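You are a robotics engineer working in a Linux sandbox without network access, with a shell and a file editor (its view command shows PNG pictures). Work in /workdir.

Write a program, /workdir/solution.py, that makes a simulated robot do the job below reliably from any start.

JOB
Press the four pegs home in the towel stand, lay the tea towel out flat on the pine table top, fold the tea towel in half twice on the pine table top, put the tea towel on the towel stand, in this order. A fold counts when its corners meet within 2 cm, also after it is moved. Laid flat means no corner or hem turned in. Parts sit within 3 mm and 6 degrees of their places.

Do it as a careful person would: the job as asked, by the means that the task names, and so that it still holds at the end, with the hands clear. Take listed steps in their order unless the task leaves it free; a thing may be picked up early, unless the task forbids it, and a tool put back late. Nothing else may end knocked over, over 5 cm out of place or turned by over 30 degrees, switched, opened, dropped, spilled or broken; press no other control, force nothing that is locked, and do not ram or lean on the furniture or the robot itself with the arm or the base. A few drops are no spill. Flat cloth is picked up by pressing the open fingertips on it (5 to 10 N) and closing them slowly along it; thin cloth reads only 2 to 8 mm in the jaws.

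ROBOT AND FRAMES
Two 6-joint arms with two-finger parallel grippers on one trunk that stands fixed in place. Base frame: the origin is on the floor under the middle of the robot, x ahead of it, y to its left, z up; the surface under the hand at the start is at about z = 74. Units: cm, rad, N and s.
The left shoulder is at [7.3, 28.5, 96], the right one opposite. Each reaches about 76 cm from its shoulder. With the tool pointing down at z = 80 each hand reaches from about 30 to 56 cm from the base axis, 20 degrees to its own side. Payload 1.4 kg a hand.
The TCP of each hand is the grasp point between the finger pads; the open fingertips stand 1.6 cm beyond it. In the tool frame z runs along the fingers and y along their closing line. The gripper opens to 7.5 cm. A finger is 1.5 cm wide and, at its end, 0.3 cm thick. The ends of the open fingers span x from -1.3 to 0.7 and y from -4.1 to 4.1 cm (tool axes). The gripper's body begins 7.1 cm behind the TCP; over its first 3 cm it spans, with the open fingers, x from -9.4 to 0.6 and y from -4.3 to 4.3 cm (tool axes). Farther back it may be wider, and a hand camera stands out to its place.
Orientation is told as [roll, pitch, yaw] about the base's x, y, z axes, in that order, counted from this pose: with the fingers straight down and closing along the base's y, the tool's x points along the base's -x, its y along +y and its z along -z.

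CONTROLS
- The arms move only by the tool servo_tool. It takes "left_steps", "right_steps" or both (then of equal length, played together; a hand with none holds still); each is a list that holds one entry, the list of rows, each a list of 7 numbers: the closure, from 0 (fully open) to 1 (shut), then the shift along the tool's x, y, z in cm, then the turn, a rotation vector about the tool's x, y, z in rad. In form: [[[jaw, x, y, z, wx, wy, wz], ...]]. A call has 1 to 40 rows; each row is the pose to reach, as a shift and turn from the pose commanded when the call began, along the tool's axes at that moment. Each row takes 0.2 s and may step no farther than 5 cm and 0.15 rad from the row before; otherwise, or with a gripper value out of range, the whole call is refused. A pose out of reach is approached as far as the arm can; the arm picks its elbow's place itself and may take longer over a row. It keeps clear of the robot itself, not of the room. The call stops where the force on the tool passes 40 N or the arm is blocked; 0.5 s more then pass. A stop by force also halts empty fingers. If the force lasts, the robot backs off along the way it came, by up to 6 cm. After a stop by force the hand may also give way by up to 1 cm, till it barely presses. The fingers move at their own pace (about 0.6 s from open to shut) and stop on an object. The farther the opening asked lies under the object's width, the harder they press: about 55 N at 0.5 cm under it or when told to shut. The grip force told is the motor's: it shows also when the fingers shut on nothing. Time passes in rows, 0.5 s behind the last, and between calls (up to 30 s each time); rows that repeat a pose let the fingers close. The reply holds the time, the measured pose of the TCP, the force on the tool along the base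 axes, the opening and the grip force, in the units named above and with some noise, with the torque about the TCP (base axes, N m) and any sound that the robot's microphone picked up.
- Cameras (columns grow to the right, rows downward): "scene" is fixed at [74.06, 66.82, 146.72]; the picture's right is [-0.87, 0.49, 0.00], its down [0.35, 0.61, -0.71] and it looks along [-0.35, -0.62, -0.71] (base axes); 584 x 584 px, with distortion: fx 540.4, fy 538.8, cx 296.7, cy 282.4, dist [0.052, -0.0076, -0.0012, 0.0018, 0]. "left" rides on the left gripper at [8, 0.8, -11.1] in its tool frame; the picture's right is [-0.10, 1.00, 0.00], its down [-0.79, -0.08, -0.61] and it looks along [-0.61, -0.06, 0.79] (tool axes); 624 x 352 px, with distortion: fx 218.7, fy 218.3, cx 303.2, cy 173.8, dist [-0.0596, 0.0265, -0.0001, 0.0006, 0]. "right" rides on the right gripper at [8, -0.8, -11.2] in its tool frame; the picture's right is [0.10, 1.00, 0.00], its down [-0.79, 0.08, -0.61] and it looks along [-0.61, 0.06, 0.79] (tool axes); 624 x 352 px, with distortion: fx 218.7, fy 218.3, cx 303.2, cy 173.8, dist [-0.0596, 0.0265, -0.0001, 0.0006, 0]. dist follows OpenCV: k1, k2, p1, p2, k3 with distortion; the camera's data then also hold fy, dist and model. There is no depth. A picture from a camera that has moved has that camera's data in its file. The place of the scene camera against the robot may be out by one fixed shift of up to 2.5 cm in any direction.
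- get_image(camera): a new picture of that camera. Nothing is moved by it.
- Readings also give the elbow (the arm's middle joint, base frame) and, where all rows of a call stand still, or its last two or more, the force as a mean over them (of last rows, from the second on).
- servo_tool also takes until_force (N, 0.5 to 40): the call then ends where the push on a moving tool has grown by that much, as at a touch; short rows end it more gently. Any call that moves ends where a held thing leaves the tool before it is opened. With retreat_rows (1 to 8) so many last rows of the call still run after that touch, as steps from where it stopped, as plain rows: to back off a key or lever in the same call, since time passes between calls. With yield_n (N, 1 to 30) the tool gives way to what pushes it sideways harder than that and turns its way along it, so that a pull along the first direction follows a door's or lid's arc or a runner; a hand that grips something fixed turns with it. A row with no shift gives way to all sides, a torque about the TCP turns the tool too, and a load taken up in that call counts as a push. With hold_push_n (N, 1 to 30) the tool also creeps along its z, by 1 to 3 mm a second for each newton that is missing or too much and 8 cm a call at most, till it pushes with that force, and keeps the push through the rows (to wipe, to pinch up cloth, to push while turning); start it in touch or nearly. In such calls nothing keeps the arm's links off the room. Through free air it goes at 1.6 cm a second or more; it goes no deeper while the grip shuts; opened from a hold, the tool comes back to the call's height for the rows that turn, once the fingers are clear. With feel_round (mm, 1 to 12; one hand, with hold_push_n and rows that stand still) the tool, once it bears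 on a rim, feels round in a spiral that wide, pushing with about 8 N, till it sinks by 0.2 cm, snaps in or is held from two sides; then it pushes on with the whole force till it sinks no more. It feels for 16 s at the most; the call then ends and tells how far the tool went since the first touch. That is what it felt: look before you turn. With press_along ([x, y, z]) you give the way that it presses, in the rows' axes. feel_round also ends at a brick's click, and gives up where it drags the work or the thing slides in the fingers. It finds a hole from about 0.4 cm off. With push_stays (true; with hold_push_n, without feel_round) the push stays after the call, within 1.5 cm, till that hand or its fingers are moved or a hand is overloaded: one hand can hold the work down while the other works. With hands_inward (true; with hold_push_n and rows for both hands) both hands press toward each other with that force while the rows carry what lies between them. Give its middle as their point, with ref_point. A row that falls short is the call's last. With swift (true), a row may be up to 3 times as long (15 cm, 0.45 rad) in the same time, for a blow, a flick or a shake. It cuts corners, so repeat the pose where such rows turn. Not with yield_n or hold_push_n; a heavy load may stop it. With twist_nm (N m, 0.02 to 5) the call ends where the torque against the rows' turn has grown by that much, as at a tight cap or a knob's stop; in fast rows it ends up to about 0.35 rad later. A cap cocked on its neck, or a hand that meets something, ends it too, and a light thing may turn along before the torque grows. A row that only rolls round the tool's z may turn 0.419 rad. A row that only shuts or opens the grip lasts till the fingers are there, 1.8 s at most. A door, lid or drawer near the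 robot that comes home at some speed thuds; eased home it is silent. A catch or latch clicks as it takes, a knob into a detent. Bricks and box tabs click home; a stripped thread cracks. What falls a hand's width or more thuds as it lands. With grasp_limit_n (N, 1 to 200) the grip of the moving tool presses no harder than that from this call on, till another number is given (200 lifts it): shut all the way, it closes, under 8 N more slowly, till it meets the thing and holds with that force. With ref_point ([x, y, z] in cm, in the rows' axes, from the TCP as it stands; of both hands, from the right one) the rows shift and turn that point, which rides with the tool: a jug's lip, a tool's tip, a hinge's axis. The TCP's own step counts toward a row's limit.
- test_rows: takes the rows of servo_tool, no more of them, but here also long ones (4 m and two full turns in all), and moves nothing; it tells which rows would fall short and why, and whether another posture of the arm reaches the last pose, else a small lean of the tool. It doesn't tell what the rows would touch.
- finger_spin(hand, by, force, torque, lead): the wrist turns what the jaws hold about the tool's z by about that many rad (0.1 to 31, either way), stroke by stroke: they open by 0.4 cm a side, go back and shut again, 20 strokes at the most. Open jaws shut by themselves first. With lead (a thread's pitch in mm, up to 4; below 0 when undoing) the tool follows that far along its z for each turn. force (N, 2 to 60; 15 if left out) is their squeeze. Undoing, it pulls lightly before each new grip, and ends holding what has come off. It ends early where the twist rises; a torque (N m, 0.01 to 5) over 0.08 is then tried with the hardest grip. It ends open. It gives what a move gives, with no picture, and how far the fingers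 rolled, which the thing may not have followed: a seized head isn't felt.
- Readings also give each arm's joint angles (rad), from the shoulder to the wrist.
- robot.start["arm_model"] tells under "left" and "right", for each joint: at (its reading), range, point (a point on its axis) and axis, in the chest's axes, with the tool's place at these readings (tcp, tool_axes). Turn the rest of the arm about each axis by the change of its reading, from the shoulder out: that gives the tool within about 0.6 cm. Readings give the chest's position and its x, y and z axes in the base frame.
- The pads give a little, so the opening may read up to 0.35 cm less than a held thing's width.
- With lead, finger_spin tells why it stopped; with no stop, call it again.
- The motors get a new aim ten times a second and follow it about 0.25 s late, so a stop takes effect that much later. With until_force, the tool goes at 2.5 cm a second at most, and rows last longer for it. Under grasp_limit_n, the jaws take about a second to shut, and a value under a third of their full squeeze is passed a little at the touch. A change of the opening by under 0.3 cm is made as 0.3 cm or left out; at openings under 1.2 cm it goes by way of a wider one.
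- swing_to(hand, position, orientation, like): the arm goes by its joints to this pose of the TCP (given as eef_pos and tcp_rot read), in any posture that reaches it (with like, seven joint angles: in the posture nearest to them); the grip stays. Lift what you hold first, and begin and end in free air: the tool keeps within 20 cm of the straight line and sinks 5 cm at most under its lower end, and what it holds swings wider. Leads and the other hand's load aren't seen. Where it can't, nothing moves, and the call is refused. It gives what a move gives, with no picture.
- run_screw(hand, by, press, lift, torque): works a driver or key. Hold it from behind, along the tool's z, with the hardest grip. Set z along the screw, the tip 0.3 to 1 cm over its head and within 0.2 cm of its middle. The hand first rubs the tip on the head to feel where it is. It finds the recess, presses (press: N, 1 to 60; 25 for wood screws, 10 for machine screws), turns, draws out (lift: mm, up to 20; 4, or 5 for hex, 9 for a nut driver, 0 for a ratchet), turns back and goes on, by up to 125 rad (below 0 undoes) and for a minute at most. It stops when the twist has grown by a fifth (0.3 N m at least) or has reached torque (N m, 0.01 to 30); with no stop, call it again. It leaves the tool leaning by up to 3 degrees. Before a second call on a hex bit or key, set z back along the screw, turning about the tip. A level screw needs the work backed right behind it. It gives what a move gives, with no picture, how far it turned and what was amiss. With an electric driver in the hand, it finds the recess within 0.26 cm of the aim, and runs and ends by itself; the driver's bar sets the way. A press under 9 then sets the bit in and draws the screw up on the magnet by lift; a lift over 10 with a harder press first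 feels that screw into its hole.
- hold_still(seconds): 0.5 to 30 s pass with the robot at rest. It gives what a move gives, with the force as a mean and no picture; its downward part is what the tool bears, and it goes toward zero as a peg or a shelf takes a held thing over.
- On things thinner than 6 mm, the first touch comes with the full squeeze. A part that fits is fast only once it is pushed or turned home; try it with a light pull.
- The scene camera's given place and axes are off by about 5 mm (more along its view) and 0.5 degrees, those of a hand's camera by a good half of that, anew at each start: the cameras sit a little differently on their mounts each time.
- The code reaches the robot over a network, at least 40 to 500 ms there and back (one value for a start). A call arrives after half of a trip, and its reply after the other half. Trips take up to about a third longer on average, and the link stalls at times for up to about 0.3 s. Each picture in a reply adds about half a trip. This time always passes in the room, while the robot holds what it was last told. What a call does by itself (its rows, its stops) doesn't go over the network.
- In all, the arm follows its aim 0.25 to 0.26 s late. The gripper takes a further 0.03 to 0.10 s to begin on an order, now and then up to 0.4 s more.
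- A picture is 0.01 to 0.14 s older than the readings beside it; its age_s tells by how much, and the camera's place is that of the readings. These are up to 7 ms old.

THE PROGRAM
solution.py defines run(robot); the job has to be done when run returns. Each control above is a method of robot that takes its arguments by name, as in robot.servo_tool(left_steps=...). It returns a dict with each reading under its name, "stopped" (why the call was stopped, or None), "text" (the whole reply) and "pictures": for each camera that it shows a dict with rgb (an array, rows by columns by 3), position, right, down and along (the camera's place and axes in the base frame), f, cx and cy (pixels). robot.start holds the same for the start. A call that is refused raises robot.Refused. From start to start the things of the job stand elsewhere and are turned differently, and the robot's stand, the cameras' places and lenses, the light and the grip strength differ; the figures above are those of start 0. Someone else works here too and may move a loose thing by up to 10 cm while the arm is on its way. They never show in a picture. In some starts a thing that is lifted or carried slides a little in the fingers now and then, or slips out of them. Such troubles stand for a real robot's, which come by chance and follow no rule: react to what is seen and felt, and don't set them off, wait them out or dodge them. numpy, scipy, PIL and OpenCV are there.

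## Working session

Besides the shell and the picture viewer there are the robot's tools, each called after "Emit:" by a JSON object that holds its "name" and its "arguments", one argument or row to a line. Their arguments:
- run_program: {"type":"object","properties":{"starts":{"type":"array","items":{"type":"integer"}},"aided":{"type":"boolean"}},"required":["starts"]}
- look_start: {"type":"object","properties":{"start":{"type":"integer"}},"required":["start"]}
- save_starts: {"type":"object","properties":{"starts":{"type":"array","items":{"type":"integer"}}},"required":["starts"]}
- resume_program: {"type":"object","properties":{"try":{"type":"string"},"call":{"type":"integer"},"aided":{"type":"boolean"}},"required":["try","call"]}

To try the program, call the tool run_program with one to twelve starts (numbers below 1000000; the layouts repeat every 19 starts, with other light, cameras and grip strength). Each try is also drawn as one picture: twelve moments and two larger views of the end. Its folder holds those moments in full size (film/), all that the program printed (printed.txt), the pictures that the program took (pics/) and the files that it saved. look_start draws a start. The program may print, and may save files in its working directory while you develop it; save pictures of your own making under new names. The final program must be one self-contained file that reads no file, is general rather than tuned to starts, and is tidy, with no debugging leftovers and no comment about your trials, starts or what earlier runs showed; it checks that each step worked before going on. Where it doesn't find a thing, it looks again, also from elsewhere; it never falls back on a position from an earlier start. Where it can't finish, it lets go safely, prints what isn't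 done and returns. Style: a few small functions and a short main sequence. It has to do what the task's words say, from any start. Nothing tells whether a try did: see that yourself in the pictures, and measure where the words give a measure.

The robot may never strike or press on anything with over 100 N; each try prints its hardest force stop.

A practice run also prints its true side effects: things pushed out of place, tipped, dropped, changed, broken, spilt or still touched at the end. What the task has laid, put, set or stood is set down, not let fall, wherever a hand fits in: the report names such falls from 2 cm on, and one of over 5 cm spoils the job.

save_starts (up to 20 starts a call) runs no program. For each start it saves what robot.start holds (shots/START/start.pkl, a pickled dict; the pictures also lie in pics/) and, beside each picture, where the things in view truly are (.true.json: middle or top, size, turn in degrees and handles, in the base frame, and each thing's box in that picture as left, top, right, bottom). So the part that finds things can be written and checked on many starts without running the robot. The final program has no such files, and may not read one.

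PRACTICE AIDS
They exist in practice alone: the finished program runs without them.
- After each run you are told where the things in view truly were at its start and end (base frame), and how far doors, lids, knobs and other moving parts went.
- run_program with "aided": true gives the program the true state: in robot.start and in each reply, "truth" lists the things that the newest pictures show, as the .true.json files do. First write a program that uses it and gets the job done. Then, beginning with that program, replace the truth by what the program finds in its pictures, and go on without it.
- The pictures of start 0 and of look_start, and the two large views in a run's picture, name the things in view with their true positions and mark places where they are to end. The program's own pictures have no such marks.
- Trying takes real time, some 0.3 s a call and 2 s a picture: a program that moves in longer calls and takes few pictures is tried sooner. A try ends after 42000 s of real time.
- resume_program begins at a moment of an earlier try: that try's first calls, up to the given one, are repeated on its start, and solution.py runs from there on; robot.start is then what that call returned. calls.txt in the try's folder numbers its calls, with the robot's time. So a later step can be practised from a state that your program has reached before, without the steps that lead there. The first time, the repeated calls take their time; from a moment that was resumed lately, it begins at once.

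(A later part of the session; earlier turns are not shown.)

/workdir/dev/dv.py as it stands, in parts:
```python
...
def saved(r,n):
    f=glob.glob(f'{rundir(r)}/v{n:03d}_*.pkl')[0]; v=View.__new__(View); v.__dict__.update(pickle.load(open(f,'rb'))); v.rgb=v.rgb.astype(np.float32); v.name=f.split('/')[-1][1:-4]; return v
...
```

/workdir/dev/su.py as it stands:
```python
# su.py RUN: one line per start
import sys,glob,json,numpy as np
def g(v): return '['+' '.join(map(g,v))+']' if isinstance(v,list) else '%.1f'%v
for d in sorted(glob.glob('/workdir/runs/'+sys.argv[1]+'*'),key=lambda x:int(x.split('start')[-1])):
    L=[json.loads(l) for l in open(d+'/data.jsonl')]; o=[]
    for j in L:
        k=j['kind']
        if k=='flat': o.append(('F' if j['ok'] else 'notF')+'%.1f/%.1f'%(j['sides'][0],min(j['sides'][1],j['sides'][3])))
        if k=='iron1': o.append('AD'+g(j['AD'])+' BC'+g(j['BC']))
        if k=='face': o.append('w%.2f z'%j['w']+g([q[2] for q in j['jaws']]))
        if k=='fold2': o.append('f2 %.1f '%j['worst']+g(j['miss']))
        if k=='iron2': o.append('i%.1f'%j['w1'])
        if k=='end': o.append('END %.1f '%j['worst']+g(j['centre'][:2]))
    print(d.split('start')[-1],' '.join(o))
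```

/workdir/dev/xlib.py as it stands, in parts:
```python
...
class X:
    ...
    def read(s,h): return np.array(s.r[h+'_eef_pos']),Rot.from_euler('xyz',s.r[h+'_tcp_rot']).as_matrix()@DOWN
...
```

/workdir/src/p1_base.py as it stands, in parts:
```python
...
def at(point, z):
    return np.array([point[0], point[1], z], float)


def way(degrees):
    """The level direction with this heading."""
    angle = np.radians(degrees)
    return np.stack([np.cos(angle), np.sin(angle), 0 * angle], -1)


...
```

```bash
cd /workdir; python3 dev/su.py 121; grep -H "RETRY\|GAVE\|REGRIP\|Traceback" runs/121_*/log.txt | cut -c1-150; cp -r src src_121; grep -c snap runs/121_*/log.txt | tr '\n' ' '; grep DONE runs/121_start175/log.txt
```

```text
168 w0.17 z[-1.2] w0.17 z[-1.0] F33.3/39.5 w0.12 z[-1.1] w0.17 z[-1.7] AD[0.0 -0.1 0.2] BC[0.5 0.6 0.4] w0.26 z[-3.3 -2.7] f2 2.4 [[0.3 0.2 0.3] [0.0 -0.1 -0.1] [-0.0 0.1 0.1] [0.2 2.3 0.1]] i2.5 w0.36 z[-2.7 -1.5 -1.7 -1.2] i3.1 END 3.1 [1.3 0.5]
169 w0.15 z[-2.1] w0.15 z[-1.1] F33.4/39.4 w0.15 z[-1.8] w0.17 z[-1.5] AD[0.6 0.2 0.1] BC[0.1 0.4 0.2] w0.25 z[-2.3 -1.8] f2 0.8 [[0.3 0.2 0.5] [0.3 -0.2 -0.1] [-0.3 0.2 0.1] [0.3 0.2 0.2]] i0.8 w0.40 z[-2.8 -1.9 -2.7 -2.4] i0.9 END 0.9 [0.4 0.1]
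170 w0.18 z[-2.1] w0.18 z[-1.2] F33.3/39.2 w0.14 z[-1.5] w0.18 z[-1.5] AD[0.2 -0.1 0.2] BC[1.0 0.5 0.6] w0.25 z[-2.5 -2.3] f2 1.4 [[0.5 0.3 0.6] [0.2 -0.3 -0.1] [-0.2 0.3 0.1] [0.1 1.1 0.3]] i1.3 w0.40 z[-1.8 -1.4 -1.9 -1.5] i1.4 END 1.4 [0.9 0.8]
171 w0.19 z[-1.9] w0.19 z[-1.6] F33.7/39.4 w0.19 z[-1.6] w0.19 z[-1.9] AD[0.4 -0.4 0.2] BC[0.3 0.5 0.5] w0.24 z[-2.1 -2.1] f2 0.7 [[0.2 0.5 0.4] [0.2 0.0 -0.1] [-0.2 -0.0 0.1] [-0.1 0.5 0.2]] i0.7 w0.41 z[-2.4 -1.7 -2.4 -2.4] i0.9 END 0.9 [0.5 -0.7]
172 w0.16 z[-1.6] w0.16 z[-1.1] F33.6/39.6 w0.16 z[-1.4] w0.16 z[-1.7] AD[-0.1 -0.6 0.2] BC[0.8 -0.2 1.0] w0.23 z[-2.7 -2.6] f2 1.3 [[1.0 -0.7 0.3] [0.0 0.0 -0.1] [0.0 0.0 0.1] [0.7 -0.2 0.3]] i1.2 w0.47 z[-3.9 -1.1 -3.5 -3.5] i1.2 w0.43 z[-3.5 -1.0 -3.2 -3.2] i1.8 END 1.8 [-0.1 -0.4]
173 w0.18 z[-1.9] w0.15 z[-1.8] F33.1/39.3 w0.15 z[-1.6] w0.18 z[-1.8] AD[0.3 -0.2 0.2] BC[1.2 0.5 1.3] w0.26 z[-2.5 -2.4] f2 1.0 [[0.6 -0.4 0.4] [0.2 0.1 -0.1] [-0.2 -0.1 0.1] [0.3 -0.3 0.2]] i0.8 w0.42 z[-3.1 -2.4 -3.0 -3.2] i1.0 END 1.0 [0.3 0.1]
174 w0.20 z[-1.9] w0.17 z[-1.0] F33.1/39.5 w0.16 z[-1.6] w0.20 z[-1.1] AD[0.8 0.0 0.2] BC[0.5 0.2 0.2] w0.25 z[-2.5 -1.8] f2 1.1 [[0.9 -0.2 0.4] [0.1 0.4 -0.1] [-0.1 -0.4 0.1] [1.0 -0.1 0.2]] i1.1 w0.42 z[-1.9 -1.5 -2.4 -1.7] i1.2 END 1.2 [1.2 0.4]
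175 w0.20 z[-2.5] w0.15 z[-1.3] F33.0/39.5 w0.18 z[-1.4] w0.18 z[-1.5] AD[-0.8 -0.3 0.6] BC[0.3 0.5 0.5] w0.26 z[-2.1 -1.5] f2 2.1 [[0.1 0.1 0.4] [0.2 -0.3 0.0] [-0.2 0.3 0.0] [-0.3 1.8 0.1]] i2.2 w0.42 z[-3.0 -2.3 -2.4 -2.0] i2.1 END 2.1 [-0.0 -0.7]
176 w0.19 z[-1.8] w0.19 z[-1.1] F33.5/37.7 w0.17 z[-1.7] w0.19 z[-1.5] AD[0.7 -0.1 -1.1] BC[1.4 0.1 0.3] w0.25 z[-2.6 -2.3] f2 1.5 [[0.8 0.2 0.5] [0.1 0.0 -0.1] [-0.1 -0.0 0.1] [0.4 1.2 0.7]] i1.4 w0.40 z[-1.6 -1.3 -1.8 -1.2] i1.5 END 1.5 [1.4 0.8]
177 w0.17 z[-2.4] w0.17 z[-1.3] F33.4/39.5 w0.17 z[-1.4] w0.17 z[-1.7] AD[1.1 0.1 0.1] BC[0.9 0.6 0.4] w0.27 z[-2.3 -1.8] f2 1.0 [[0.0 0.5 0.6] [0.5 0.1 -0.1] [-0.5 -0.1 0.1] [0.1 0.2 0.2]] i1.0 w0.41 z[-2.2 -1.1 -2.3 -2.0] i1.0 END 1.0 [1.5 -1.1]
178 w0.18 z[-1.3] w0.18 z[-1.1] F33.5/39.4 w0.18 z[-1.7] w0.18 z[-1.9] AD[1.9 -0.2 0.2] BC[0.1 0.0 0.5] w0.26 z[-3.2 -3.1] f2 1.2 [[0.5 0.7 0.4] [0.4 -0.4 -0.1] [-0.4 0.4 0.1] [0.4 0.3 0.2]] i1.2 w0.42 z[-2.7 -2.1 -2.7 -2.4] i1.1 END 1.1 [0.7 -1.0]
179 w0.18 z[-1.3] w0.18 z[-1.6] F33.4/39.3 w0.18 z[-1.8] w0.18 z[-1.9] AD[0.6 -0.5 0.3] BC[0.1 0.3 0.4] w0.25 z[-2.5 -2.6] f2 1.4 [[0.6 -0.0 0.4] [0.0 0.0 -0.1] [0.0 0.0 0.1] [-0.2 1.1 0.2]] i1.4 w0.43 z[-2.8 -1.2 -2.6 -2.6] i1.6 END 1.6 [0.4 0.2]
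runs/121_start172/log.txt: 930.6 c585 p145 RETRY left behind [2.76, 3.33, 0.0]
runs/121_start168/log.txt:4 runs/121_start169/log.txt:4 runs/121_start170/log.txt:4 runs/121_start171/log.txt:4 runs/121_start172/log.txt:4 runs/121_start173/log.txt:4 runs/121_start174/log.txt:4 runs/121_start175/log.txt:4 runs/121_start176/log.txt:4 runs/121_start177/log.txt:4 runs/121_start178/log.txt:4 runs/121_start179/log.txt:4  106.9 c67 p18 DONE [true [46.5, 40.5, 78.5] tilt 0 inhand [0.0, -0.1, 6.8] tohole [-0.04, 0.08]]
 187.2 c117 p30 DONE [true [68.4, 29.7, 78.4] tilt 1 inhand [1.5, 0.1, 7.1] tohole [0.08, 0.14]]
 264.4 c167 p42 DONE [true [35.4, 18.5, 78.6] tilt 0 inhand [-0.1, 0.2, 6.8] tohole [0.02, 0.06]]
 347.3 c221 p55 DONE [true [57.5, 7.9, 78.4] tilt 1 inhand [0.7, 0.2, 6.7] tohole [-0.06, -0.08]]
```

View /workdir/runs/121_start175/film.png

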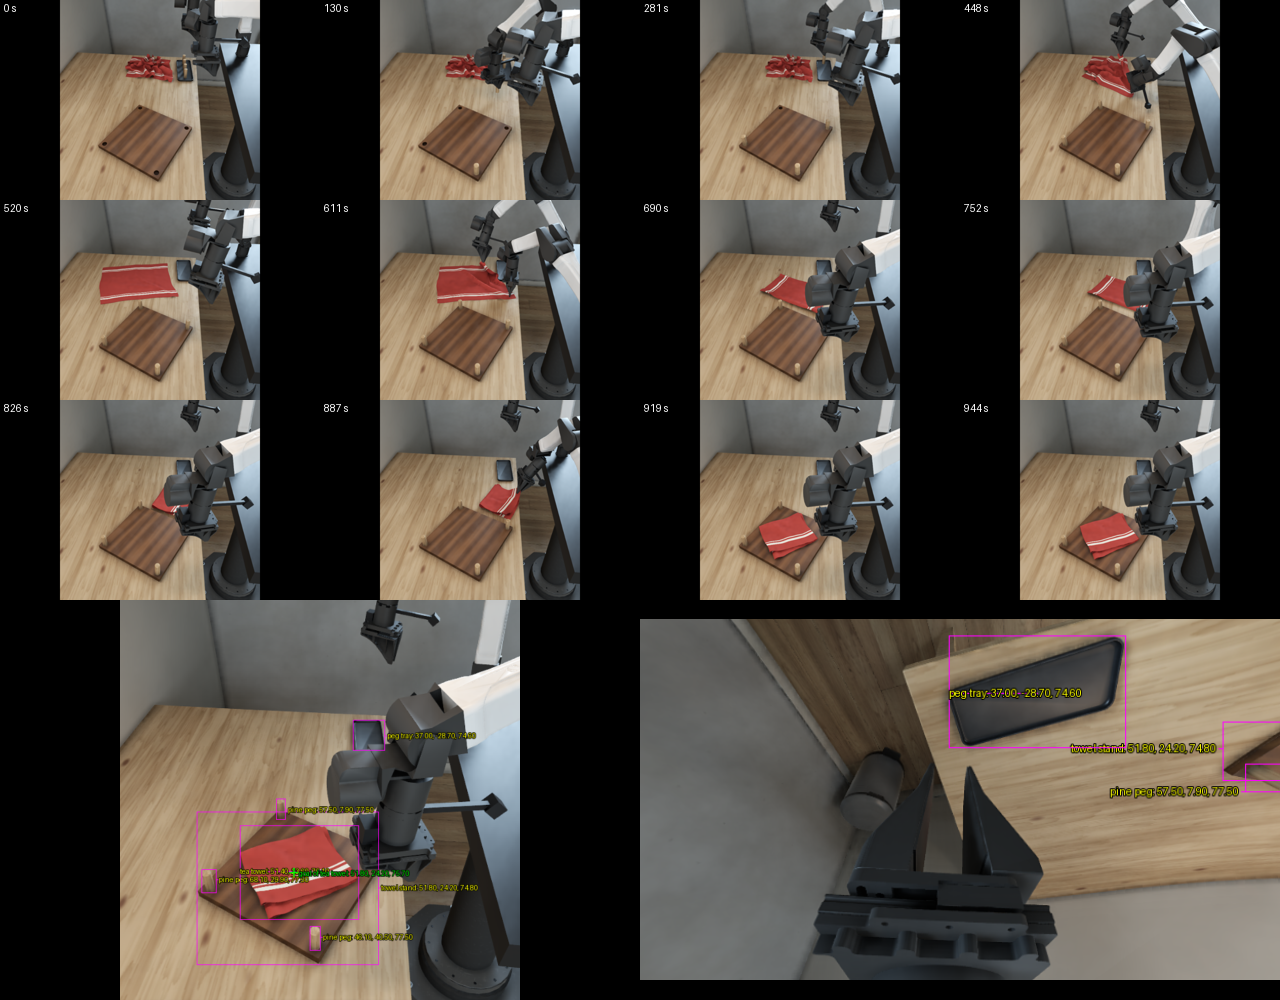

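```bash
cd /workdir; cat dev/ad.py; python3 dev/ad.py 120 121
```

```text
exec(open('/workdir/dev/dv.py').read())
def g(v): return '%4.1f %4.1f'%tuple(v[:2])
print('D-A (fold2 along, left): after fold1 | before scoop | in jaws(-z,x) | at release | after | ironed | stack jaws | end      C-B: fold1 | f2 | ironed | end    AD-BC: f2 | ironed | end')
for run in sys.argv[1:]:
  for f in sorted(glob.glob(f'/workdir/runs/{run}_start*/data.jsonl')):
    D=[json.loads(l) for l in open(f)]; r=f.split('/')[-2]
    K=lambda k,c=lambda d:1:[d for d in D if d['kind']==k and c(d)]
    if not K('end') or not K('iron1'): continue
    A=np.array; i1=K('iron1')[0]; F=K('face',lambda d:len(d['at'])==2); R=K('release',lambda d:d['which']=='ABCD' or d['which']=='AD' and d['side']=='right'); f2=A(K('fold2')[0]['miss']); I=K('iron2'); S=K('face',lambda d:len(d['jaws'])==4); E=A(K('end')[0]['miss'])
    if not(F and R and I and S): continue
    F=F[-1]; J=A(F['jaws']); RJ=A(R[0]['jaws']); i2=A(I[0]['at'])[:,:2]@rot(UP*np.radians(45))[:2,:2].T; E=E[:,:2]@rot(UP*np.radians(45))[:2,:2].T; SJ=A(S[-1]['jaws']); SJ=np.c_[SJ[:,2],SJ[:,0]]@rot(UP*np.radians(30))[:2,:2].T
    w=lambda ad:[ad[1],-ad[0]]
    print(r[9:],g(w(i1['AD'])),'|',g(A(F['at'][1])-F['at'][0]),'|',g((J[1]-J[0])[[2,0]]*[1,-1]),'|',g((RJ[-1]-RJ[0])[[2,0]]*[1,-1]),'|',g(f2[3]-f2[0]),'|',g(i2[3]-i2[0]),'|',g(SJ[3]-SJ[0]),'|',g(E[3]-E[0]),'  #',g(w(i1['BC'])),'|',g(f2[2]-f2[1]),'|',g(i2[2]-i2[1]),'|',g(E[2]-E[1]),'  #',*[g((q[0]+q[3]-q[1]-q[2])/2)+' |' for q in (f2,i2,E)])
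D-A (fold2 along, left): after fold1 | before scoop | in jaws(-z,x) | at release | after | ironed | stack jaws | end      C-B: fold1 | f2 | ironed | end    AD-BC: f2 | ironed | end
156 -1.3 -0.0 | -1.0  0.6 | -0.6  0.9 | -0.5  0.8 | -0.9  0.7 | -0.7  0.5 | -0.5  0.7 | -0.8  0.3   # -0.2 -0.8 |  0.2 -0.8 |  0.1 -0.8 |  0.1 -0.6   #  0.8 -0.3 |  0.6 -0.3 |  0.7 -0.3 |
157 -0.1  0.2 |  0.2  0.5 |  0.7  0.7 |  0.5  0.8 | -0.3  0.8 | -0.3  0.8 | -0.2  0.9 | -0.5  0.6   #  0.6 -0.1 | -0.6 -0.5 | -0.7 -0.6 | -0.7 -0.6   #  0.0 -0.5 |  0.1 -0.5 | -0.2 -0.7 |
158 -1.1 -0.1 | -1.0  1.1 | -0.5  1.3 | -0.6  1.4 | -1.1  1.2 | -1.0  1.2 | -0.7  1.4 | -1.1  1.2   # -0.3 -0.3 |  0.3  0.1 |  0.3 -0.0 |  0.1  0.0   #  0.8 -0.1 |  0.6 -0.2 |  0.6  0.0 |
159 -0.7 -0.0 | -0.6  0.1 | -0.3  0.1 | -0.2  0.1 | -0.4  0.3 | -0.3  0.3 | -0.3  0.4 | -0.4  0.5   # -0.0 -1.3 | -0.1 -0.3 | -0.2 -0.4 | -0.2 -0.3   #  0.0  0.7 |  0.1  0.6 |  0.1  0.5 |
160  0.1 -0.8 | -0.1 -0.1 |  0.3  0.2 |  0.3  0.1 | -0.5  0.8 | -0.5  0.9 | -0.3  1.1 | -0.6  1.1   #  0.6  0.5 | -0.0  0.4 | -0.0  0.4 | -0.1  0.4   #  0.2  0.4 |  0.2  0.4 |  0.1  0.4 |
161 -0.6  1.1 | -0.2  1.6 |  0.7  1.6 |  0.6  1.7 | -0.6  2.0 | -0.7  2.0 | -0.6  2.3 | -1.2  2.0   # -0.3 -0.8 | -0.0  0.2 | -0.0  0.2 | -0.1  0.1   #  0.2  0.5 |  0.3  0.5 |  0.2  0.4 |
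162 -0.4 -0.4 | -0.4  0.1 | -0.1  0.2 | -0.0  0.2 | -0.4  0.2 | -0.2  0.3 | -0.0  0.4 | -0.1  0.2   #  0.4 -0.6 | -0.3 -0.4 | -0.3 -0.4 | -0.3 -0.2   #  0.5 -0.3 |  0.5 -0.3 |  0.3 -0.2 |
163  0.1 -0.3 | -0.1 -0.1 |  0.7 -0.1 |  0.6 -0.1 |  0.1  0.2 |  0.2  0.3 |  0.3  0.4 | -0.1  0.4   #  0.5 -0.7 | -0.5  0.5 | -0.6  0.4 | -0.7  0.4   #  0.6  0.3 |  0.6  0.3 |  1.0  0.7 |
164  0.0 -0.1 | -0.1  0.8 |  0.4  0.9 |  0.4  0.9 | -0.3  1.3 | -0.4  1.3 | -0.3  1.7 | -0.7  1.5   #  0.3 -0.1 | -0.2  0.3 | -0.2  0.3 | -0.1  0.2   #  0.2  0.0 |  0.3  0.1 |  0.3  0.5 |
165 -0.9  0.4 | -0.6  0.9 |  0.0  1.0 |  0.1  1.1 | -0.5  1.2 | -0.4  1.0 | -0.2  1.4 | -0.7  1.1   # -0.2 -0.1 |  0.3  0.0 |  0.3 -0.1 | -0.1  0.3   #  1.0  0.0 |  1.0  0.1 |  0.9  0.3 |
166 -0.1 -1.0 | -0.2 -0.3 |  0.2 -0.1 |  0.2 -0.1 | -0.2  0.0 | -0.1  0.1 | -0.1  0.1 | -0.3 -0.2   #  0.3 -1.2 | -0.6 -0.7 | -0.6 -0.7 | -0.5 -0.7   #  0.3 -0.3 |  0.2 -0.2 |  0.5 -0.2 |
167 -0.1  0.2 |  0.1  0.4 |  0.4  0.4 |  0.3  0.4 | -0.0  0.4 | -0.0  0.3 |  0.2  0.4 | -0.2  0.3   #  0.5 -0.8 | -0.5  0.0 | -0.6  0.0 | -0.5 -0.3   #  0.4 -0.1 |  0.4 -0.0 |  0.4 -0.1 |
168 -0.1 -0.0 |  0.0  1.2 |  0.6  1.5 |  0.3  1.5 | -0.1  2.1 |  0.4  1.8 |  0.5  2.2 | -0.5  2.1   #  0.6 -0.5 | -0.0  0.2 | -0.0  0.2 |  0.0  0.3   #  0.2  1.2 | -0.1  1.5 | -0.8  1.8 |
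169  0.2 -0.6 |  0.1 -0.2 |  0.5 -0.1 |  0.6 -0.1 |  0.0  0.0 |  0.1  0.1 |  0.3  0.3 | -0.1  0.3   #  0.4 -0.1 | -0.6  0.4 | -0.6  0.4 | -0.8  0.2   #  0.3  0.2 |  0.4  0.2 |  0.3  0.1 |
170 -0.1 -0.2 | -0.2  0.5 |  0.2  0.5 |  0.2  0.5 | -0.4  0.7 | -0.3  0.7 | -0.1  0.9 | -0.4  0.7   #  0.5 -1.0 | -0.4  0.5 | -0.4  0.5 | -0.5  0.4   #  0.3  0.7 |  0.3  0.6 |  0.2  0.7 |
171 -0.4 -0.4 | -0.4  0.0 |  0.0 -0.0 |  0.0 -0.0 | -0.3  0.1 | -0.3  0.2 | -0.2  0.3 | -0.3  0.1   #  0.5 -0.3 | -0.5 -0.1 | -0.5 -0.1 | -0.4  0.2   #  0.0  0.5 |  0.1  0.5 | -0.1  0.5 |
172 -0.6  0.1 | -0.4  0.4 |  0.2  0.5 |  0.2  0.6 | -0.3  0.5 | -0.2  0.6 | -0.0  0.7 | -0.4  0.5   # -0.2 -0.8 |  0.0  0.0 | -0.0  0.1 | -1.4 -1.0   #  0.8 -0.4 |  0.8 -0.5 | -0.1 -0.7 |
173 -0.2 -0.3 | -0.2  0.0 |  0.1  0.1 |  0.1 -0.0 | -0.3  0.0 | -0.2 -0.0 | -0.2  0.2 | -0.3  0.1   #  0.5 -1.2 | -0.5 -0.1 | -0.4 -0.1 | -0.2 -0.0   #  0.5 -0.4 |  0.4 -0.3 |  0.6 -0.4 |
174  0.0 -0.8 | -0.2  0.0 |  0.6  0.2 |  0.6  0.3 |  0.1  0.1 |  0.1  0.0 |  0.2 -0.0 | -0.1  0.1   #  0.2 -0.5 | -0.2 -0.8 | -0.2 -0.7 | -0.3 -0.4   #  0.9 -0.2 |  0.9 -0.2 |  1.0  0.1 |
175 -0.3  0.8 |  0.0  1.2 |  0.6  1.3 |  0.5  1.4 | -0.3  1.7 | -0.3  1.8 |  0.0  2.0 | -0.8  1.4   #  0.5 -0.3 | -0.3  0.5 | -0.4  0.6 | -0.6  0.5   # -0.1  1.0 | -0.1  1.0 | -0.4  0.9 |
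176 -0.1 -0.7 | -0.9 -0.3 |  0.3  0.2 |  0.3  0.3 | -0.4  1.0 | -0.2  0.9 | -0.2  1.0 | -0.4  0.8   #  0.1 -1.4 | -0.2 -0.1 | -0.2 -0.0 | -0.1 -0.1   #  0.6  0.7 |  0.5  0.7 |  0.3  0.9 |
177  0.1 -1.1 | -0.2 -0.9 |  0.5 -0.8 |  0.4 -0.9 |  0.1 -0.4 |  0.2 -0.3 |  0.3 -0.2 | -0.2 -0.2   #  0.6 -0.9 | -1.0 -0.2 | -1.0 -0.2 | -0.7 -0.4   #  0.1  0.4 |  0.1  0.4 |  0.3  0.1 |
178 -0.2 -1.9 | -0.1 -1.1 |  0.1 -1.0 |  0.1 -1.0 | -0.1 -0.4 |  0.0 -0.5 |  0.3  0.0 |  0.1 -0.0   #  0.0 -0.1 | -0.7  0.7 | -0.7  0.7 | -0.8  0.7   #  0.4  0.5 |  0.4  0.5 |  0.4  0.2 |
179 -0.5 -0.6 | -0.6  0.5 | -0.1  0.8 | -0.2  0.7 | -0.8  1.1 | -0.8  1.1 | -0.4  1.1 | -0.8  0.9   #  0.3 -0.1 |  0.0  0.0 |  0.1  0.0 | -0.3  0.3   #  0.2  0.5 |  0.3  0.5 | -0.0  0.9 |
```

```bash
cd /workdir; cat > dev/sl.py <<'EOF'
exec(open('/workdir/dev/dv.py').read())
def g(v): return '%4.1f %4.1f'%tuple(v[:2])
for run in sys.argv[1:]:
  for f in sorted(glob.glob(f'/workdir/runs/{run}_start*/data.jsonl')):
    D=[json.loads(l) for l in open(f)]; r=f.split('/')[-2]; on=False
    for d in D:
        if d['kind']=='fold1': D1=d['D']; c1=d['course']
        if d['kind']=='iron1': on=True; AD=d['AD']
        if d['kind']=='face' and on: break
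        if on and d['kind']=='slide':
            W=np.array(d['went']); print(r[9:],'D',g(D1),'c %.0f'%c1,'AD',g(AD),'ask',g(d['asked'][0]),'| A',g(W[0]),'D',g(W[3]),'D-A',g(W[3]-W[0]),'| B',g(W[1]),'C',g(W[2]))
EOF
python3 dev/sl.py 120 121
```

```text
156 D 30.1 -9.5 c 71 AD  0.0 -1.3 ask -2.7 -0.0 | A -2.7  0.1 D -2.6  0.0 D-A  0.1 -0.1 | B -2.2  0.2 C -2.2  0.2
157 D 29.4 -6.7 c 69 AD -0.2 -0.1 ask -1.6 -0.0 | A -1.6  0.0 D -1.5  0.1 D-A  0.1  0.1 | B -1.4  0.2 C -1.4  0.2
158 D 29.9 -8.4 c 71 AD  0.1 -1.1 ask -2.5 -0.0 | A -2.5  0.1 D -2.4  0.1 D-A  0.1  0.0 | B -2.2  0.2 C -2.2  0.3
159 D 30.1 -6.8 c 72 AD  0.0 -0.7 ask -2.8 -0.0 | A -2.6  0.1 D -2.6  0.0 D-A  0.0 -0.1 | B -2.4  0.2 C -2.5  0.1
160 D 29.7 -7.3 c 71 AD  0.8  0.1 ask -2.3 -0.0 | A -2.1  0.0 D -2.1  0.0 D-A  0.0  0.0 | B -2.0  0.3 C -2.0  0.2
161 D 31.5 -5.8 c 68 AD -1.1 -0.6 ask -4.2 -0.0 | A -4.0  0.0 D -4.0  0.0 D-A  0.0  0.0 | B -3.6  0.5 C -3.6  0.5
162 D 29.2 -7.2 c 70 AD  0.4 -0.4 ask -1.9 -0.0 | A -1.9  0.0 D -1.8  0.0 D-A  0.1  0.0 | B -1.6  0.2 C -1.6  0.1
163 D 29.9 -7.6 c 71 AD  0.3  0.1 ask -2.6 -0.0 | A -2.5 -0.1 D -2.5  0.0 D-A  0.0  0.1 | B -2.3  0.1 C -2.3  0.0
164 D 30.8 -6.9 c 70 AD  0.1  0.0 ask -3.5 -0.0 | A -3.1  0.0 D -3.2  0.1 D-A -0.1  0.1 | B -3.0  0.3 C -3.0  0.3
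165 D 28.7 -8.0 c 68 AD -0.4 -0.9 ask -1.3 -0.0 | A -1.4  0.0 D -1.4 -0.1 D-A  0.0 -0.1 | B -1.1  0.2 C -1.1  0.2
166 D 29.8 -8.2 c 71 AD  1.0 -0.1 ask -2.7 -0.0 | A -2.6 -0.1 D -2.5  0.0 D-A  0.1  0.1 | B -2.4  0.0 C -2.4  0.0
167 D 30.0 -6.4 c 67 AD -0.2 -0.1 ask -2.6 -0.0 | A -2.5  0.2 D -2.5  0.2 D-A  0.0  0.0 | B -2.1  0.4 C -2.0  0.4
168 D 31.4 -5.5 c 72 AD  0.0 -0.1 ask -4.0 -0.0 | A -3.8 -0.1 D -3.7  0.0 D-A  0.1  0.1 | B -3.4  0.5 C -3.5  0.5
169 D 30.0 -6.2 c 71 AD  0.6  0.2 ask -2.7 -0.0 | A -2.6  0.0 D -2.6  0.0 D-A  0.0  0.0 | B -2.3  0.3 C -2.2  0.3
170 D 31.0 -7.2 c 71 AD  0.2 -0.1 ask -3.7 -0.0 | A -3.6  0.3 D -3.5  0.3 D-A  0.1  0.0 | B -3.2  0.6 C -3.2  0.6
171 D 30.4 -9.3 c 72 AD  0.4 -0.4 ask -3.3 -0.0 | A -3.1  0.0 D -3.0  0.0 D-A  0.1  0.0 | B -2.6  0.5 C -2.6  0.5
172 D 31.7 -5.9 c 70 AD -0.1 -0.6 ask -4.6 -0.0 | A -4.5  0.0 D -4.4  0.0 D-A  0.1  0.0 | B -4.1  0.6 C -4.0  0.6
173 D 29.7 -6.9 c 69 AD  0.3 -0.2 ask -2.5 -0.0 | A -2.4  0.1 D -2.4  0.1 D-A  0.0  0.0 | B -2.1  0.4 C -2.1  0.3
174 D 29.8 -6.8 c 67 AD  0.8  0.0 ask -2.8 -0.0 | A -2.8  0.0 D -2.8  0.0 D-A  0.0  0.0 | B -2.2  0.5 C -2.2  0.6
175 D 31.6 -7.6 c 71 AD -0.8 -0.3 ask -4.2 -0.0 | A -3.9  0.1 D -3.9  0.1 D-A  0.0  0.0 | B -3.7  0.4 C -3.6  0.4
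176 D 30.2 -7.0 c 71 AD  0.7 -0.1 ask -2.7 -0.0 | A -2.5  0.0 D -2.7  0.1 D-A -0.2  0.1 | B -2.5  0.0 C -2.4  0.1
177 D 29.7 -7.2 c 71 AD  1.1  0.1 ask -2.5 -0.0 | A -2.5  0.3 D -2.5  0.3 D-A  0.0  0.0 | B -2.5  0.2 C -2.4  0.2
178 D 29.8 -8.3 c 71 AD  1.9 -0.2 ask -2.3 -0.0 | A -2.1 -0.1 D -2.1 -0.1 D-A  0.0  0.0 | B -1.8  0.1 C -1.3  0.1
178 D 29.8 -8.3 c 71 AD  1.9 -0.2 ask -0.6 -0.0 | A -0.8  0.0 D -0.8  0.1 D-A  0.0  0.1 | B -0.9  0.0 C -0.8  0.0
179 D 29.8 -6.6 c 70 AD  0.6 -0.5 ask -2.7 -0.0 | A -2.5  0.1 D -2.5  0.2 D-A  0.0  0.1 | B -2.0  0.5 C -2.0  0.4
```

```bash
cd /workdir; cat > dev/sl2.py <<'EOF'
exec(open('/workdir/dev/dv.py').read())
def g(v): return '%5.1f %5.1f %4.1f'%tuple(v)
for r in sys.argv[1:]:
    D=[json.loads(l) for l in open(f'/workdir/runs/{r}/data.jsonl')]
    n0=[d for d in D if d['kind']=='fold1'][0]['n']; n1=[d for d in D if d['kind']=='face' and d['n']>n0][0]['n']
    for n in range(n0,n1+1):
        v=saved(r,n); T=[t for t in v.truth or [] if t['name']=='tea towel']
        if T: c=np.array(T[0]['own_corners'])-[0,0,74]; print(r[9:],v.name.ljust(10),'A',g(c[0]),'D',g(c[3]),'B',g(c[1]),'C',g(c[2]),[d['kind'] for d in D if d['n']==n])
EOF
python3 dev/sl2.py 121_start168 120_start164 121_start179
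```

```text
168 115_scene  A  31.7  -4.9  0.4 D  31.4  -5.5  0.1 B  61.7 -19.4  0.6 C  62.0 -20.1  0.1 ['fold1']
168 116_scene  A  31.2  -5.5  0.3 D  31.1  -5.5  0.1 B  61.7 -18.9  0.5 C  62.1 -19.6  0.1 []
168 117_scene  A  31.2  -5.5  0.3 D  31.1  -5.5  0.1 B  61.7 -18.9  0.5 C  62.1 -19.6  0.1 ['iron1']
168 118_right  A  31.2  -5.5  0.3 D  31.1  -5.5  0.1 B  61.7 -18.9  0.5 C  62.1 -19.6  0.1 ['corner']
168 119_scene  A  31.1  -6.4  0.3 D  31.1  -5.5  0.1 B  61.7 -18.9  0.5 C  62.1 -19.6  0.1 []
168 120_scene  A  27.3  -6.5  0.3 D  27.4  -5.5 -0.1 B  58.3 -18.4  0.5 C  58.6 -19.1  0.1 ['slide']
168 121_right  A  27.3  -6.9  0.1 D  27.3  -5.7 -0.2 B  58.3 -18.4  0.5 C  58.6 -19.1  0.1 ['corner']
168 122_scene  A  30.1  -6.7  6.3 D  30.3  -5.2  5.7 B  58.3 -18.4  0.5 C  58.6 -19.1  0.1 []
168 123_right  A  30.1  -6.7  6.3 D  30.3  -5.2  5.7 B  58.3 -18.4  0.5 C  58.6 -19.1  0.1 ['face', 'reach']
164 130_scene  A  31.1  -6.3  0.3 D  30.8  -6.9  0.1 B  61.8 -20.1  0.8 C  62.1 -20.3  0.1 ['fold1']
164 131_scene  A  30.7  -6.9  0.3 D  30.7  -7.0  0.1 B  61.9 -19.7  0.7 C  62.2 -19.9  0.1 []
164 132_scene  A  30.7  -6.9  0.3 D  30.7  -7.0  0.1 B  61.9 -19.7  0.7 C  62.2 -19.9  0.1 ['iron1']
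164 133_right  A  30.7  -6.9  0.3 D  30.7  -7.0  0.1 B  61.9 -19.7  0.7 C  62.2 -19.9  0.1 ['corner']
164 134_scene  A  30.7  -7.6  0.1 D  30.7  -7.0  0.1 B  61.9 -19.7  0.7 C  62.2 -19.9  0.1 []
164 135_scene  A  27.6  -7.6  0.1 D  27.5  -6.9 -0.1 B  58.9 -19.4  0.7 C  59.2 -19.6  0.1 ['slide']
164 136_right  A  27.6  -7.8  0.1 D  27.5  -7.0 -0.1 B  58.9 -19.4  0.7 C  59.2 -19.6  0.1 ['corner']
164 137_scene  A  29.8  -7.6  5.4 D  29.9  -6.7  5.0 B  58.9 -19.4  0.7 C  59.2 -19.6  0.1 []
164 138_right  A  29.8  -7.6  5.4 D  29.9  -6.7  5.0 B  58.9 -19.4  0.7 C  59.2 -19.6  0.1 ['face', 'reach']
179 117_scene  A  30.6  -6.0  0.4 D  29.8  -6.6  0.1 B  60.6 -19.8  0.5 C  60.8 -19.9  0.1 ['fold1']
179 118_scene  A  30.5  -6.1  0.4 D  29.8  -6.5  0.1 B  60.7 -19.3  0.5 C  61.0 -19.5  0.1 []
179 119_scene  A  30.5  -6.1  0.4 D  29.8  -6.5  0.1 B  60.7 -19.3  0.5 C  61.0 -19.5  0.1 ['iron1']
179 120_right  A  30.5  -6.1  0.4 D  29.8  -6.5  0.1 B  60.7 -19.3  0.5 C  61.0 -19.5  0.1 ['corner']
179 121_scene  A  30.4  -7.0  0.2 D  29.8  -6.6  0.1 B  60.7 -19.3  0.5 C  61.0 -19.5  0.1 []
179 122_scene  A  27.9  -6.9  0.2 D  27.3  -6.4 -0.1 B  58.7 -18.8  0.5 C  59.0 -19.1  0.1 ['slide']
179 123_right  A  27.8  -7.1  0.1 D  27.2  -6.6 -0.3 B  58.6 -18.8  0.5 C  58.9 -19.0  0.1 ['corner']
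179 124_scene  A  29.8  -6.9  5.2 D  29.6  -6.1  5.2 B  58.6 -18.8  0.5 C  58.9 -19.0  0.1 []
179 125_right  A  29.8  -6.9  5.2 D  29.6  -6.1  5.3 B  58.6 -18.8  0.5 C  58.9 -19.0  0.1 ['face', 'reach']
```

```bash
cd /workdir; cat > dev/f1.py <<'EOF'
exec(open('/workdir/dev/dv.py').read())
def g(v): return ' '.join('%4.1f'%x for x in v)
def C(r,n):
    T=[t for t in saved(r,n).truth or [] if t['name']=='tea towel']; return np.array(T[0]['own_corners']) if T else None
X=[]
print('        D@look    found-D   A-D@look | Dmove     A-near@rel | AD f1     iron      pressed   f2 | Cmove  B-C f1  f2 | crs')
for run in sys.argv[1:]:
  for f in sorted(glob.glob(f'/workdir/runs/{run}_start*/data.jsonl')):
    D=[json.loads(l) for l in open(f)]; r=f.split('/')[-2]; K=lambda k:[d for d in D if d['kind']==k]
    if not K('fold2'): continue
    f1=K('fold1')[0]; t=f1['course']; M=np.array([way(t),way(t+90)]).T
    cs=[d for d in K('corner') if d['n']<f1['n']][-2:]; c0=C(r,cs[0]['n']); near=at(cs[0]['found'],74); c1=C(r,f1['n'])
    rel=[d for d in K('release') if d['side']=='left' and d['n']<f1['n']][-1]; cr=C(r,rel['n'])
    i1=K('iron1')[0]; F=[d for d in K('face') if d['n']>f1['n']][0]; cp=C(r,[d for d in K('corner') if d['n']<F['n']][-1]['n']); f2=np.array(K('fold2')[0]['miss'])
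    row=[c0[3,:2],(near-c0[3])@M,(c0[0]-c0[3])@M,(c1[3]-c0[3])@M,(cr[0]-near)@M,f1['AD'][:2],i1['AD'][:2],(cp[0]-cp[3])@M,[(f2[0]-f2[3])[1]],(c1[2]-c0[2])@M,f1['BC'][:2],[(f2[1]-f2[2])[1]],[t]]
    print(r[9:],' | '.join(map(g,row))); X.append(np.concatenate(row))
X=np.array(X); print('mean',X.mean(0)); print('sd  ',X.std(0)); y=X[:,16]
print('corr',np.array([np.corrcoef(x,y)[0,1] for x in X.T]))
np.save('/workdir/view/f1.npy',X)
EOF
python3 dev/f1.py 120 121
```

```text
        D@look    found-D   A-D@look | Dmove     A-near@rel | AD f1     iron      pressed   f2 | Cmove  B-C f1  f2 | crs
156 29.9 -9.8 |  0.2  0.2 | 11.7 -1.6 |  0.3 -0.1 |  3.4 -1.1 |  0.2 -1.2 |  0.0 -1.3 | -0.2 -1.1 | -0.7 | -1.6  0.2 |  0.8 -0.2 |  0.8 | 70.6
157 29.1 -6.7 | -0.7 -0.7 | 11.9 -1.3 |  0.1 -0.3 |  5.0  0.2 |  0.5 -0.0 | -0.2 -0.1 | -0.5  0.0 | -0.8 | -1.1 -0.1 |  0.0  0.5 |  0.5 | 68.9
158 29.6 -8.5 | -0.0  0.0 | 11.5 -2.5 |  0.2 -0.2 |  3.1 -1.2 |  0.4 -1.2 |  0.1 -1.1 | -0.7 -1.3 | -1.2 | -1.1 -0.1 |  0.2 -0.3 | -0.1 | 70.5
159 29.9 -7.3 | -0.1  0.0 | 11.6 -1.9 |  0.5 -0.0 |  3.5 -1.0 |  0.6 -0.6 |  0.0 -0.7 |  0.1 -0.6 | -0.3 | -2.6  0.2 |  1.2 -0.1 |  0.3 | 72.2
160 29.6 -7.6 | -0.4 -0.4 | 13.3 -1.1 |  0.3  0.0 |  4.1 -0.2 |  1.4 -0.1 |  0.8  0.1 |  0.1 -0.1 | -0.8 | -0.5 -0.2 | -0.9  0.4 | -0.4 | 71.4
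161 30.9 -6.4 | -0.4 -0.1 | 12.4 -2.0 |  0.8 -0.3 |  3.8 -0.7 | -0.7 -0.6 | -1.1 -0.6 | -1.4 -0.8 | -2.0 | -3.6 -0.1 |  0.7 -0.4 | -0.2 | 67.8
162 29.0 -7.3 | -0.3 -0.5 | 11.6 -1.4 |  0.2 -0.2 |  4.1 -0.6 |  0.8 -0.6 |  0.4 -0.4 |  0.0 -0.4 | -0.2 | -1.3 -0.3 |  0.3  0.2 |  0.4 | 69.8
163 29.6 -7.9 | -0.5  0.1 | 12.3 -2.3 |  0.4 -0.2 |  3.4 -1.0 |  0.7 -0.2 |  0.3  0.1 |  0.1 -0.1 | -0.2 | -1.7 -0.2 |  0.4  0.3 | -0.5 | 71.2
164 30.6 -7.4 | -0.2 -0.2 | 11.4 -0.8 |  0.5 -0.0 |  4.0 -0.2 |  0.7 -0.1 |  0.1  0.0 | -0.7 -0.4 | -1.3 | -1.1 -0.2 |  0.1  0.3 | -0.3 | 70.4
165 28.6 -8.1 | -0.3 -0.6 | 12.5 -1.9 |  0.1 -0.1 |  3.9 -0.2 | -0.1 -1.0 | -0.4 -0.9 | -0.6 -0.9 | -1.2 | -0.5 -0.2 |  0.0 -0.1 | -0.0 | 68.2
166 29.5 -8.4 | -0.1 -0.5 | 12.4 -1.1 |  0.3 -0.2 |  4.4 -0.4 |  1.3 -0.1 |  1.0 -0.1 |  0.3 -0.1 | -0.0 | -1.5 -0.1 |  0.9  0.1 |  0.7 | 71.1
167 29.7 -7.2 | -0.2 -0.2 | 13.6 -2.0 |  0.9  0.0 |  3.8 -0.7 |  0.4 -0.2 | -0.2 -0.1 | -0.4 -0.1 | -0.4 | -3.6  0.3 |  0.8  0.5 | -0.0 | 66.8
168 30.9 -6.4 | -0.5  0.1 | 12.1 -2.9 |  1.0 -0.2 |  4.6 -1.0 |  0.7 -0.1 |  0.0 -0.1 | -1.1 -0.4 | -2.1 | -3.1  0.1 |  0.6  0.5 | -0.2 | 71.9
169 29.7 -6.8 | -0.7 -0.4 | 12.1 -0.8 |  0.7 -0.1 |  4.7 -0.1 |  1.2  0.1 |  0.6  0.2 |  0.2  0.2 |  0.0 | -1.5 -0.1 |  0.1  0.4 | -0.4 | 70.6
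170 30.7 -7.9 | -0.9  0.1 | 13.5 -2.5 |  0.8 -0.1 |  4.2 -1.0 |  0.8 -0.2 |  0.2 -0.1 | -0.4 -0.3 | -0.7 | -3.3  0.1 |  1.0  0.5 | -0.5 | 71.3
171 30.1 -9.4 | -0.6 -0.2 | 13.0 -2.4 |  0.2 -0.3 |  4.5 -0.7 |  0.7 -0.5 |  0.4 -0.4 |  0.1 -0.4 | -0.1 | -1.5 -0.3 |  0.3  0.4 |  0.1 | 72.0
172 31.0 -6.5 | -0.3 -0.1 | 12.3 -2.0 |  0.8 -0.5 |  4.6 -0.7 |  0.1 -0.7 | -0.1 -0.6 | -0.2 -0.5 | -0.5 | -2.7 -0.4 |  0.9 -0.2 |  0.0 | 69.8
173 29.3 -7.4 | -0.2 -0.2 | 12.4 -1.3 |  0.6 -0.2 |  4.3 -0.3 |  0.6 -0.3 |  0.3 -0.2 |  0.1 -0.2 | -0.0 | -2.7 -0.1 |  1.0  0.5 |  0.1 | 69.1
174 29.5 -7.2 | -0.5  0.1 | 13.2 -1.6 |  0.5 -0.1 |  4.5 -0.6 |  1.3 -0.2 |  0.8  0.0 |  0.1 -0.2 | -0.1 | -1.1 -0.2 |  0.4  0.1 |  0.8 | 67.3
175 31.3 -8.2 | -0.4  0.7 | 12.0 -2.9 |  0.7 -0.1 |  3.5 -1.3 | -0.2 -0.3 | -0.8 -0.3 | -1.1 -0.4 | -1.7 | -2.6  0.2 |  0.3  0.5 | -0.5 | 71.2
176 30.2 -6.0 | -1.6 -0.4 | 11.6 -0.4 | -0.9 -0.3 |  5.0 -0.2 |  0.9 -0.2 |  0.7 -0.1 |  0.6 -0.8 | -1.0 | -1.7 -0.3 |  1.0 -0.1 |  0.1 | 70.8
177 29.4 -7.6 | -0.4 -0.2 | 12.3 -1.7 |  0.5 -0.2 |  4.6 -0.5 |  1.4  0.0 |  1.1  0.1 |  0.9  0.1 |  0.4 | -1.5 -0.2 |  0.8  0.5 |  0.2 | 71.3
178 29.7 -8.4 |  0.1 -0.5 | 11.6 -1.1 |  0.1 -0.1 |  4.5 -0.4 |  2.4 -0.1 |  1.9 -0.2 |  1.1  0.3 |  0.4 | -1.2 -0.1 |  0.2  0.1 | -0.7 | 71.5
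179 29.6 -6.8 | -0.2 -0.3 | 12.0 -1.3 |  0.3 -0.1 |  3.8 -0.4 |  0.8 -0.5 |  0.6 -0.5 | -0.3 -0.7 | -1.1 | -1.6  0.2 |  0.0  0.2 |  0.0 | 69.7
mean [29.89 -7.55 -0.39 -0.17 12.26 -1.7   0.41 -0.15  4.13 -0.59  0.69 -0.38  0.28 -0.3  -0.17 -0.38 -0.66 -1.87 -0.07  0.47  0.2   0.   70.23]
sd   [0.68 0.92 0.35 0.31 0.64 0.65 0.38 0.12 0.51 0.37 0.62 0.37 0.61 0.39 0.6  0.39 0.68 0.92 0.18 0.46 0.29 0.42 1.48]
corr [-0.52 -0.3   0.13 -0.31  0.15  0.37 -0.14  0.15  0.27  0.26  0.66  0.25  0.7   0.26  0.87  0.56  1.    0.28 -0.27  0.13  0.18  0.22  0.11]
```

```bash
cd /workdir; cat > dev/f2.py <<'EOF'
exec(open('/workdir/dev/dv.py').read())
import itertools
def C(r,n):
    T=[t for t in saved(r,n).truth or [] if t['name']=='tea towel']; return np.array(T[0]['own_corners']) if T else None
X=[];N=[]
for run,offA,offB in (('119',2.8,-0.35),('120',2.5,-0.9),('121',3.0,-0.9),('122',3.7,-0.9)):
  for f in sorted(glob.glob(f'/workdir/runs/{run}_start*/data.jsonl')):
    D=[json.loads(l) for l in open(f)]; r=f.split('/')[-2]; K=lambda k:[d for d in D if d['kind']==k]
    if not K('fold2'): continue
    f1=K('fold1')[0]; t=f1['course']; M=np.array([way(t),way(t+90)]).T
    cs=[d for d in K('corner') if d['n']<f1['n']][-2:]; c0=C(r,cs[0]['n']); near=at(cs[0]['found'],74); far=at(cs[1]['found'],74); c1=C(r,f1['n'])
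    L=saved(r,cs[0]['n']).pose; R=saved(r,cs[1]['n']).pose; f2=np.array(K('fold2')[0]['miss'])
    tl,tr=(p+1.6*q[:,2] for p,q in (L,R))
    X.append([(f2[0]-f2[3])[1],(f2[1]-f2[2])[1],((c1[2]-c0[2])@M)[0],offA,offB,near[0],near[1],*((tl-near)@M),*((tr-far)@M),t,tl[2]-74,tr[2]-74,((near-c0[3])@M)[0],((far-c0[2])@M)[0]]); N.append(r[9:])
X=np.array(X); nm='AD BC Cmove offA offB nx ny Lal Llat Ral Rlat crs Lz Rz eD eC'.split()
print(dict(zip(nm,X.mean(0).round(2).tolist()))); print(dict(zip(nm,X.std(0).round(2).tolist())))
for yi in (0,1,2):
    y=X[:,yi]; out=[]
    for k in (0,1,2):
        for c in itertools.combinations(range(5,len(nm)),k):
            c=(3,4)+c; A=np.c_[X[:,c]-X[:,c].mean(0),np.ones(len(y))]; w=np.linalg.lstsq(A,y,rcond=None)[0]; H=np.einsum('ij,ji->i',A,np.linalg.pinv(A)); out.append((np.sqrt(np.mean(((A@w-y)/(1-H))**2)),k,[nm[i] for i in c],w))
    for k in (0,1,2):
        for o in sorted([o for o in out if o[1]==k],key=lambda o:o[0])[:2]: print(nm[yi],'%.2f'%o[0],o[2],o[3])
EOF
python3 dev/f2.py
```

```text
{'AD': -0.47, 'BC': 0.22, 'Cmove': -1.85, 'offA': 2.77, 'offB': -0.73, 'nx': 29.88, 'ny': -7.98, 'Lal': 12.86, 'Llat': -1.3, 'Ral': 12.26, 'Rlat': 4.05, 'crs': 70.05, 'Lz': 11.64, 'Rz': 11.66, 'eD': -0.43, 'eC': 0.26}
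{'AD': 0.72, 'BC': 0.7, 'Cmove': 0.92, 'offA': 0.21, 'offB': 0.26, 'nx': 0.57, 'ny': 0.81, 'Lal': 0.89, 'Llat': 0.6, 'Ral': 1.57, 'Rlat': 0.64, 'crs': 1.52, 'Lz': 0.11, 'Rz': 0.24, 'eD': 0.32, 'eC': 0.28}
AD 0.72 ['offA', 'offB'] [ 0.41  1.06 -0.47]
AD 0.70 ['offA', 'offB', 'Lz'] [ 0.38  0.99 -2.04 -0.47]
AD 0.70 ['offA', 'offB', 'ny'] [ 0.48  1.05 -0.25 -0.47]
AD 0.69 ['offA', 'offB', 'Lz', 'Rz'] [ 0.07  1.13 -2.26  0.77 -0.47]
AD 0.70 ['offA', 'offB', 'ny', 'eD'] [ 0.65  1.12 -0.23  0.36 -0.47]
BC 0.68 ['offA', 'offB'] [-0.41  1.3   0.22]
BC 0.68 ['offA', 'offB', 'ny'] [-0.36  1.29 -0.17  0.22]
BC 0.68 ['offA', 'offB', 'eC'] [-0.36  1.3   0.41  0.22]
BC 0.67 ['offA', 'offB', 'ny', 'crs'] [-0.16  1.13 -0.28 -0.14  0.22]
BC 0.67 ['offA', 'offB', 'ny', 'Ral'] [-0.45  1.09 -0.24  0.11  0.22]
Cmove 0.99 ['offA', 'offB'] [-0.71  0.18 -1.85]
Cmove 0.90 ['offA', 'offB', 'Ral'] [-0.41  0.73 -0.31 -1.85]
Cmove 0.93 ['offA', 'offB', 'nx'] [-0.35 -0.   -0.7  -1.85]
Cmove 0.84 ['offA', 'offB', 'nx', 'Ral'] [-0.1   0.53 -0.63 -0.29 -1.85]
Cmove 0.87 ['offA', 'offB', 'Ral', 'eC'] [-0.3   0.73 -0.29  0.97 -1.85]
```

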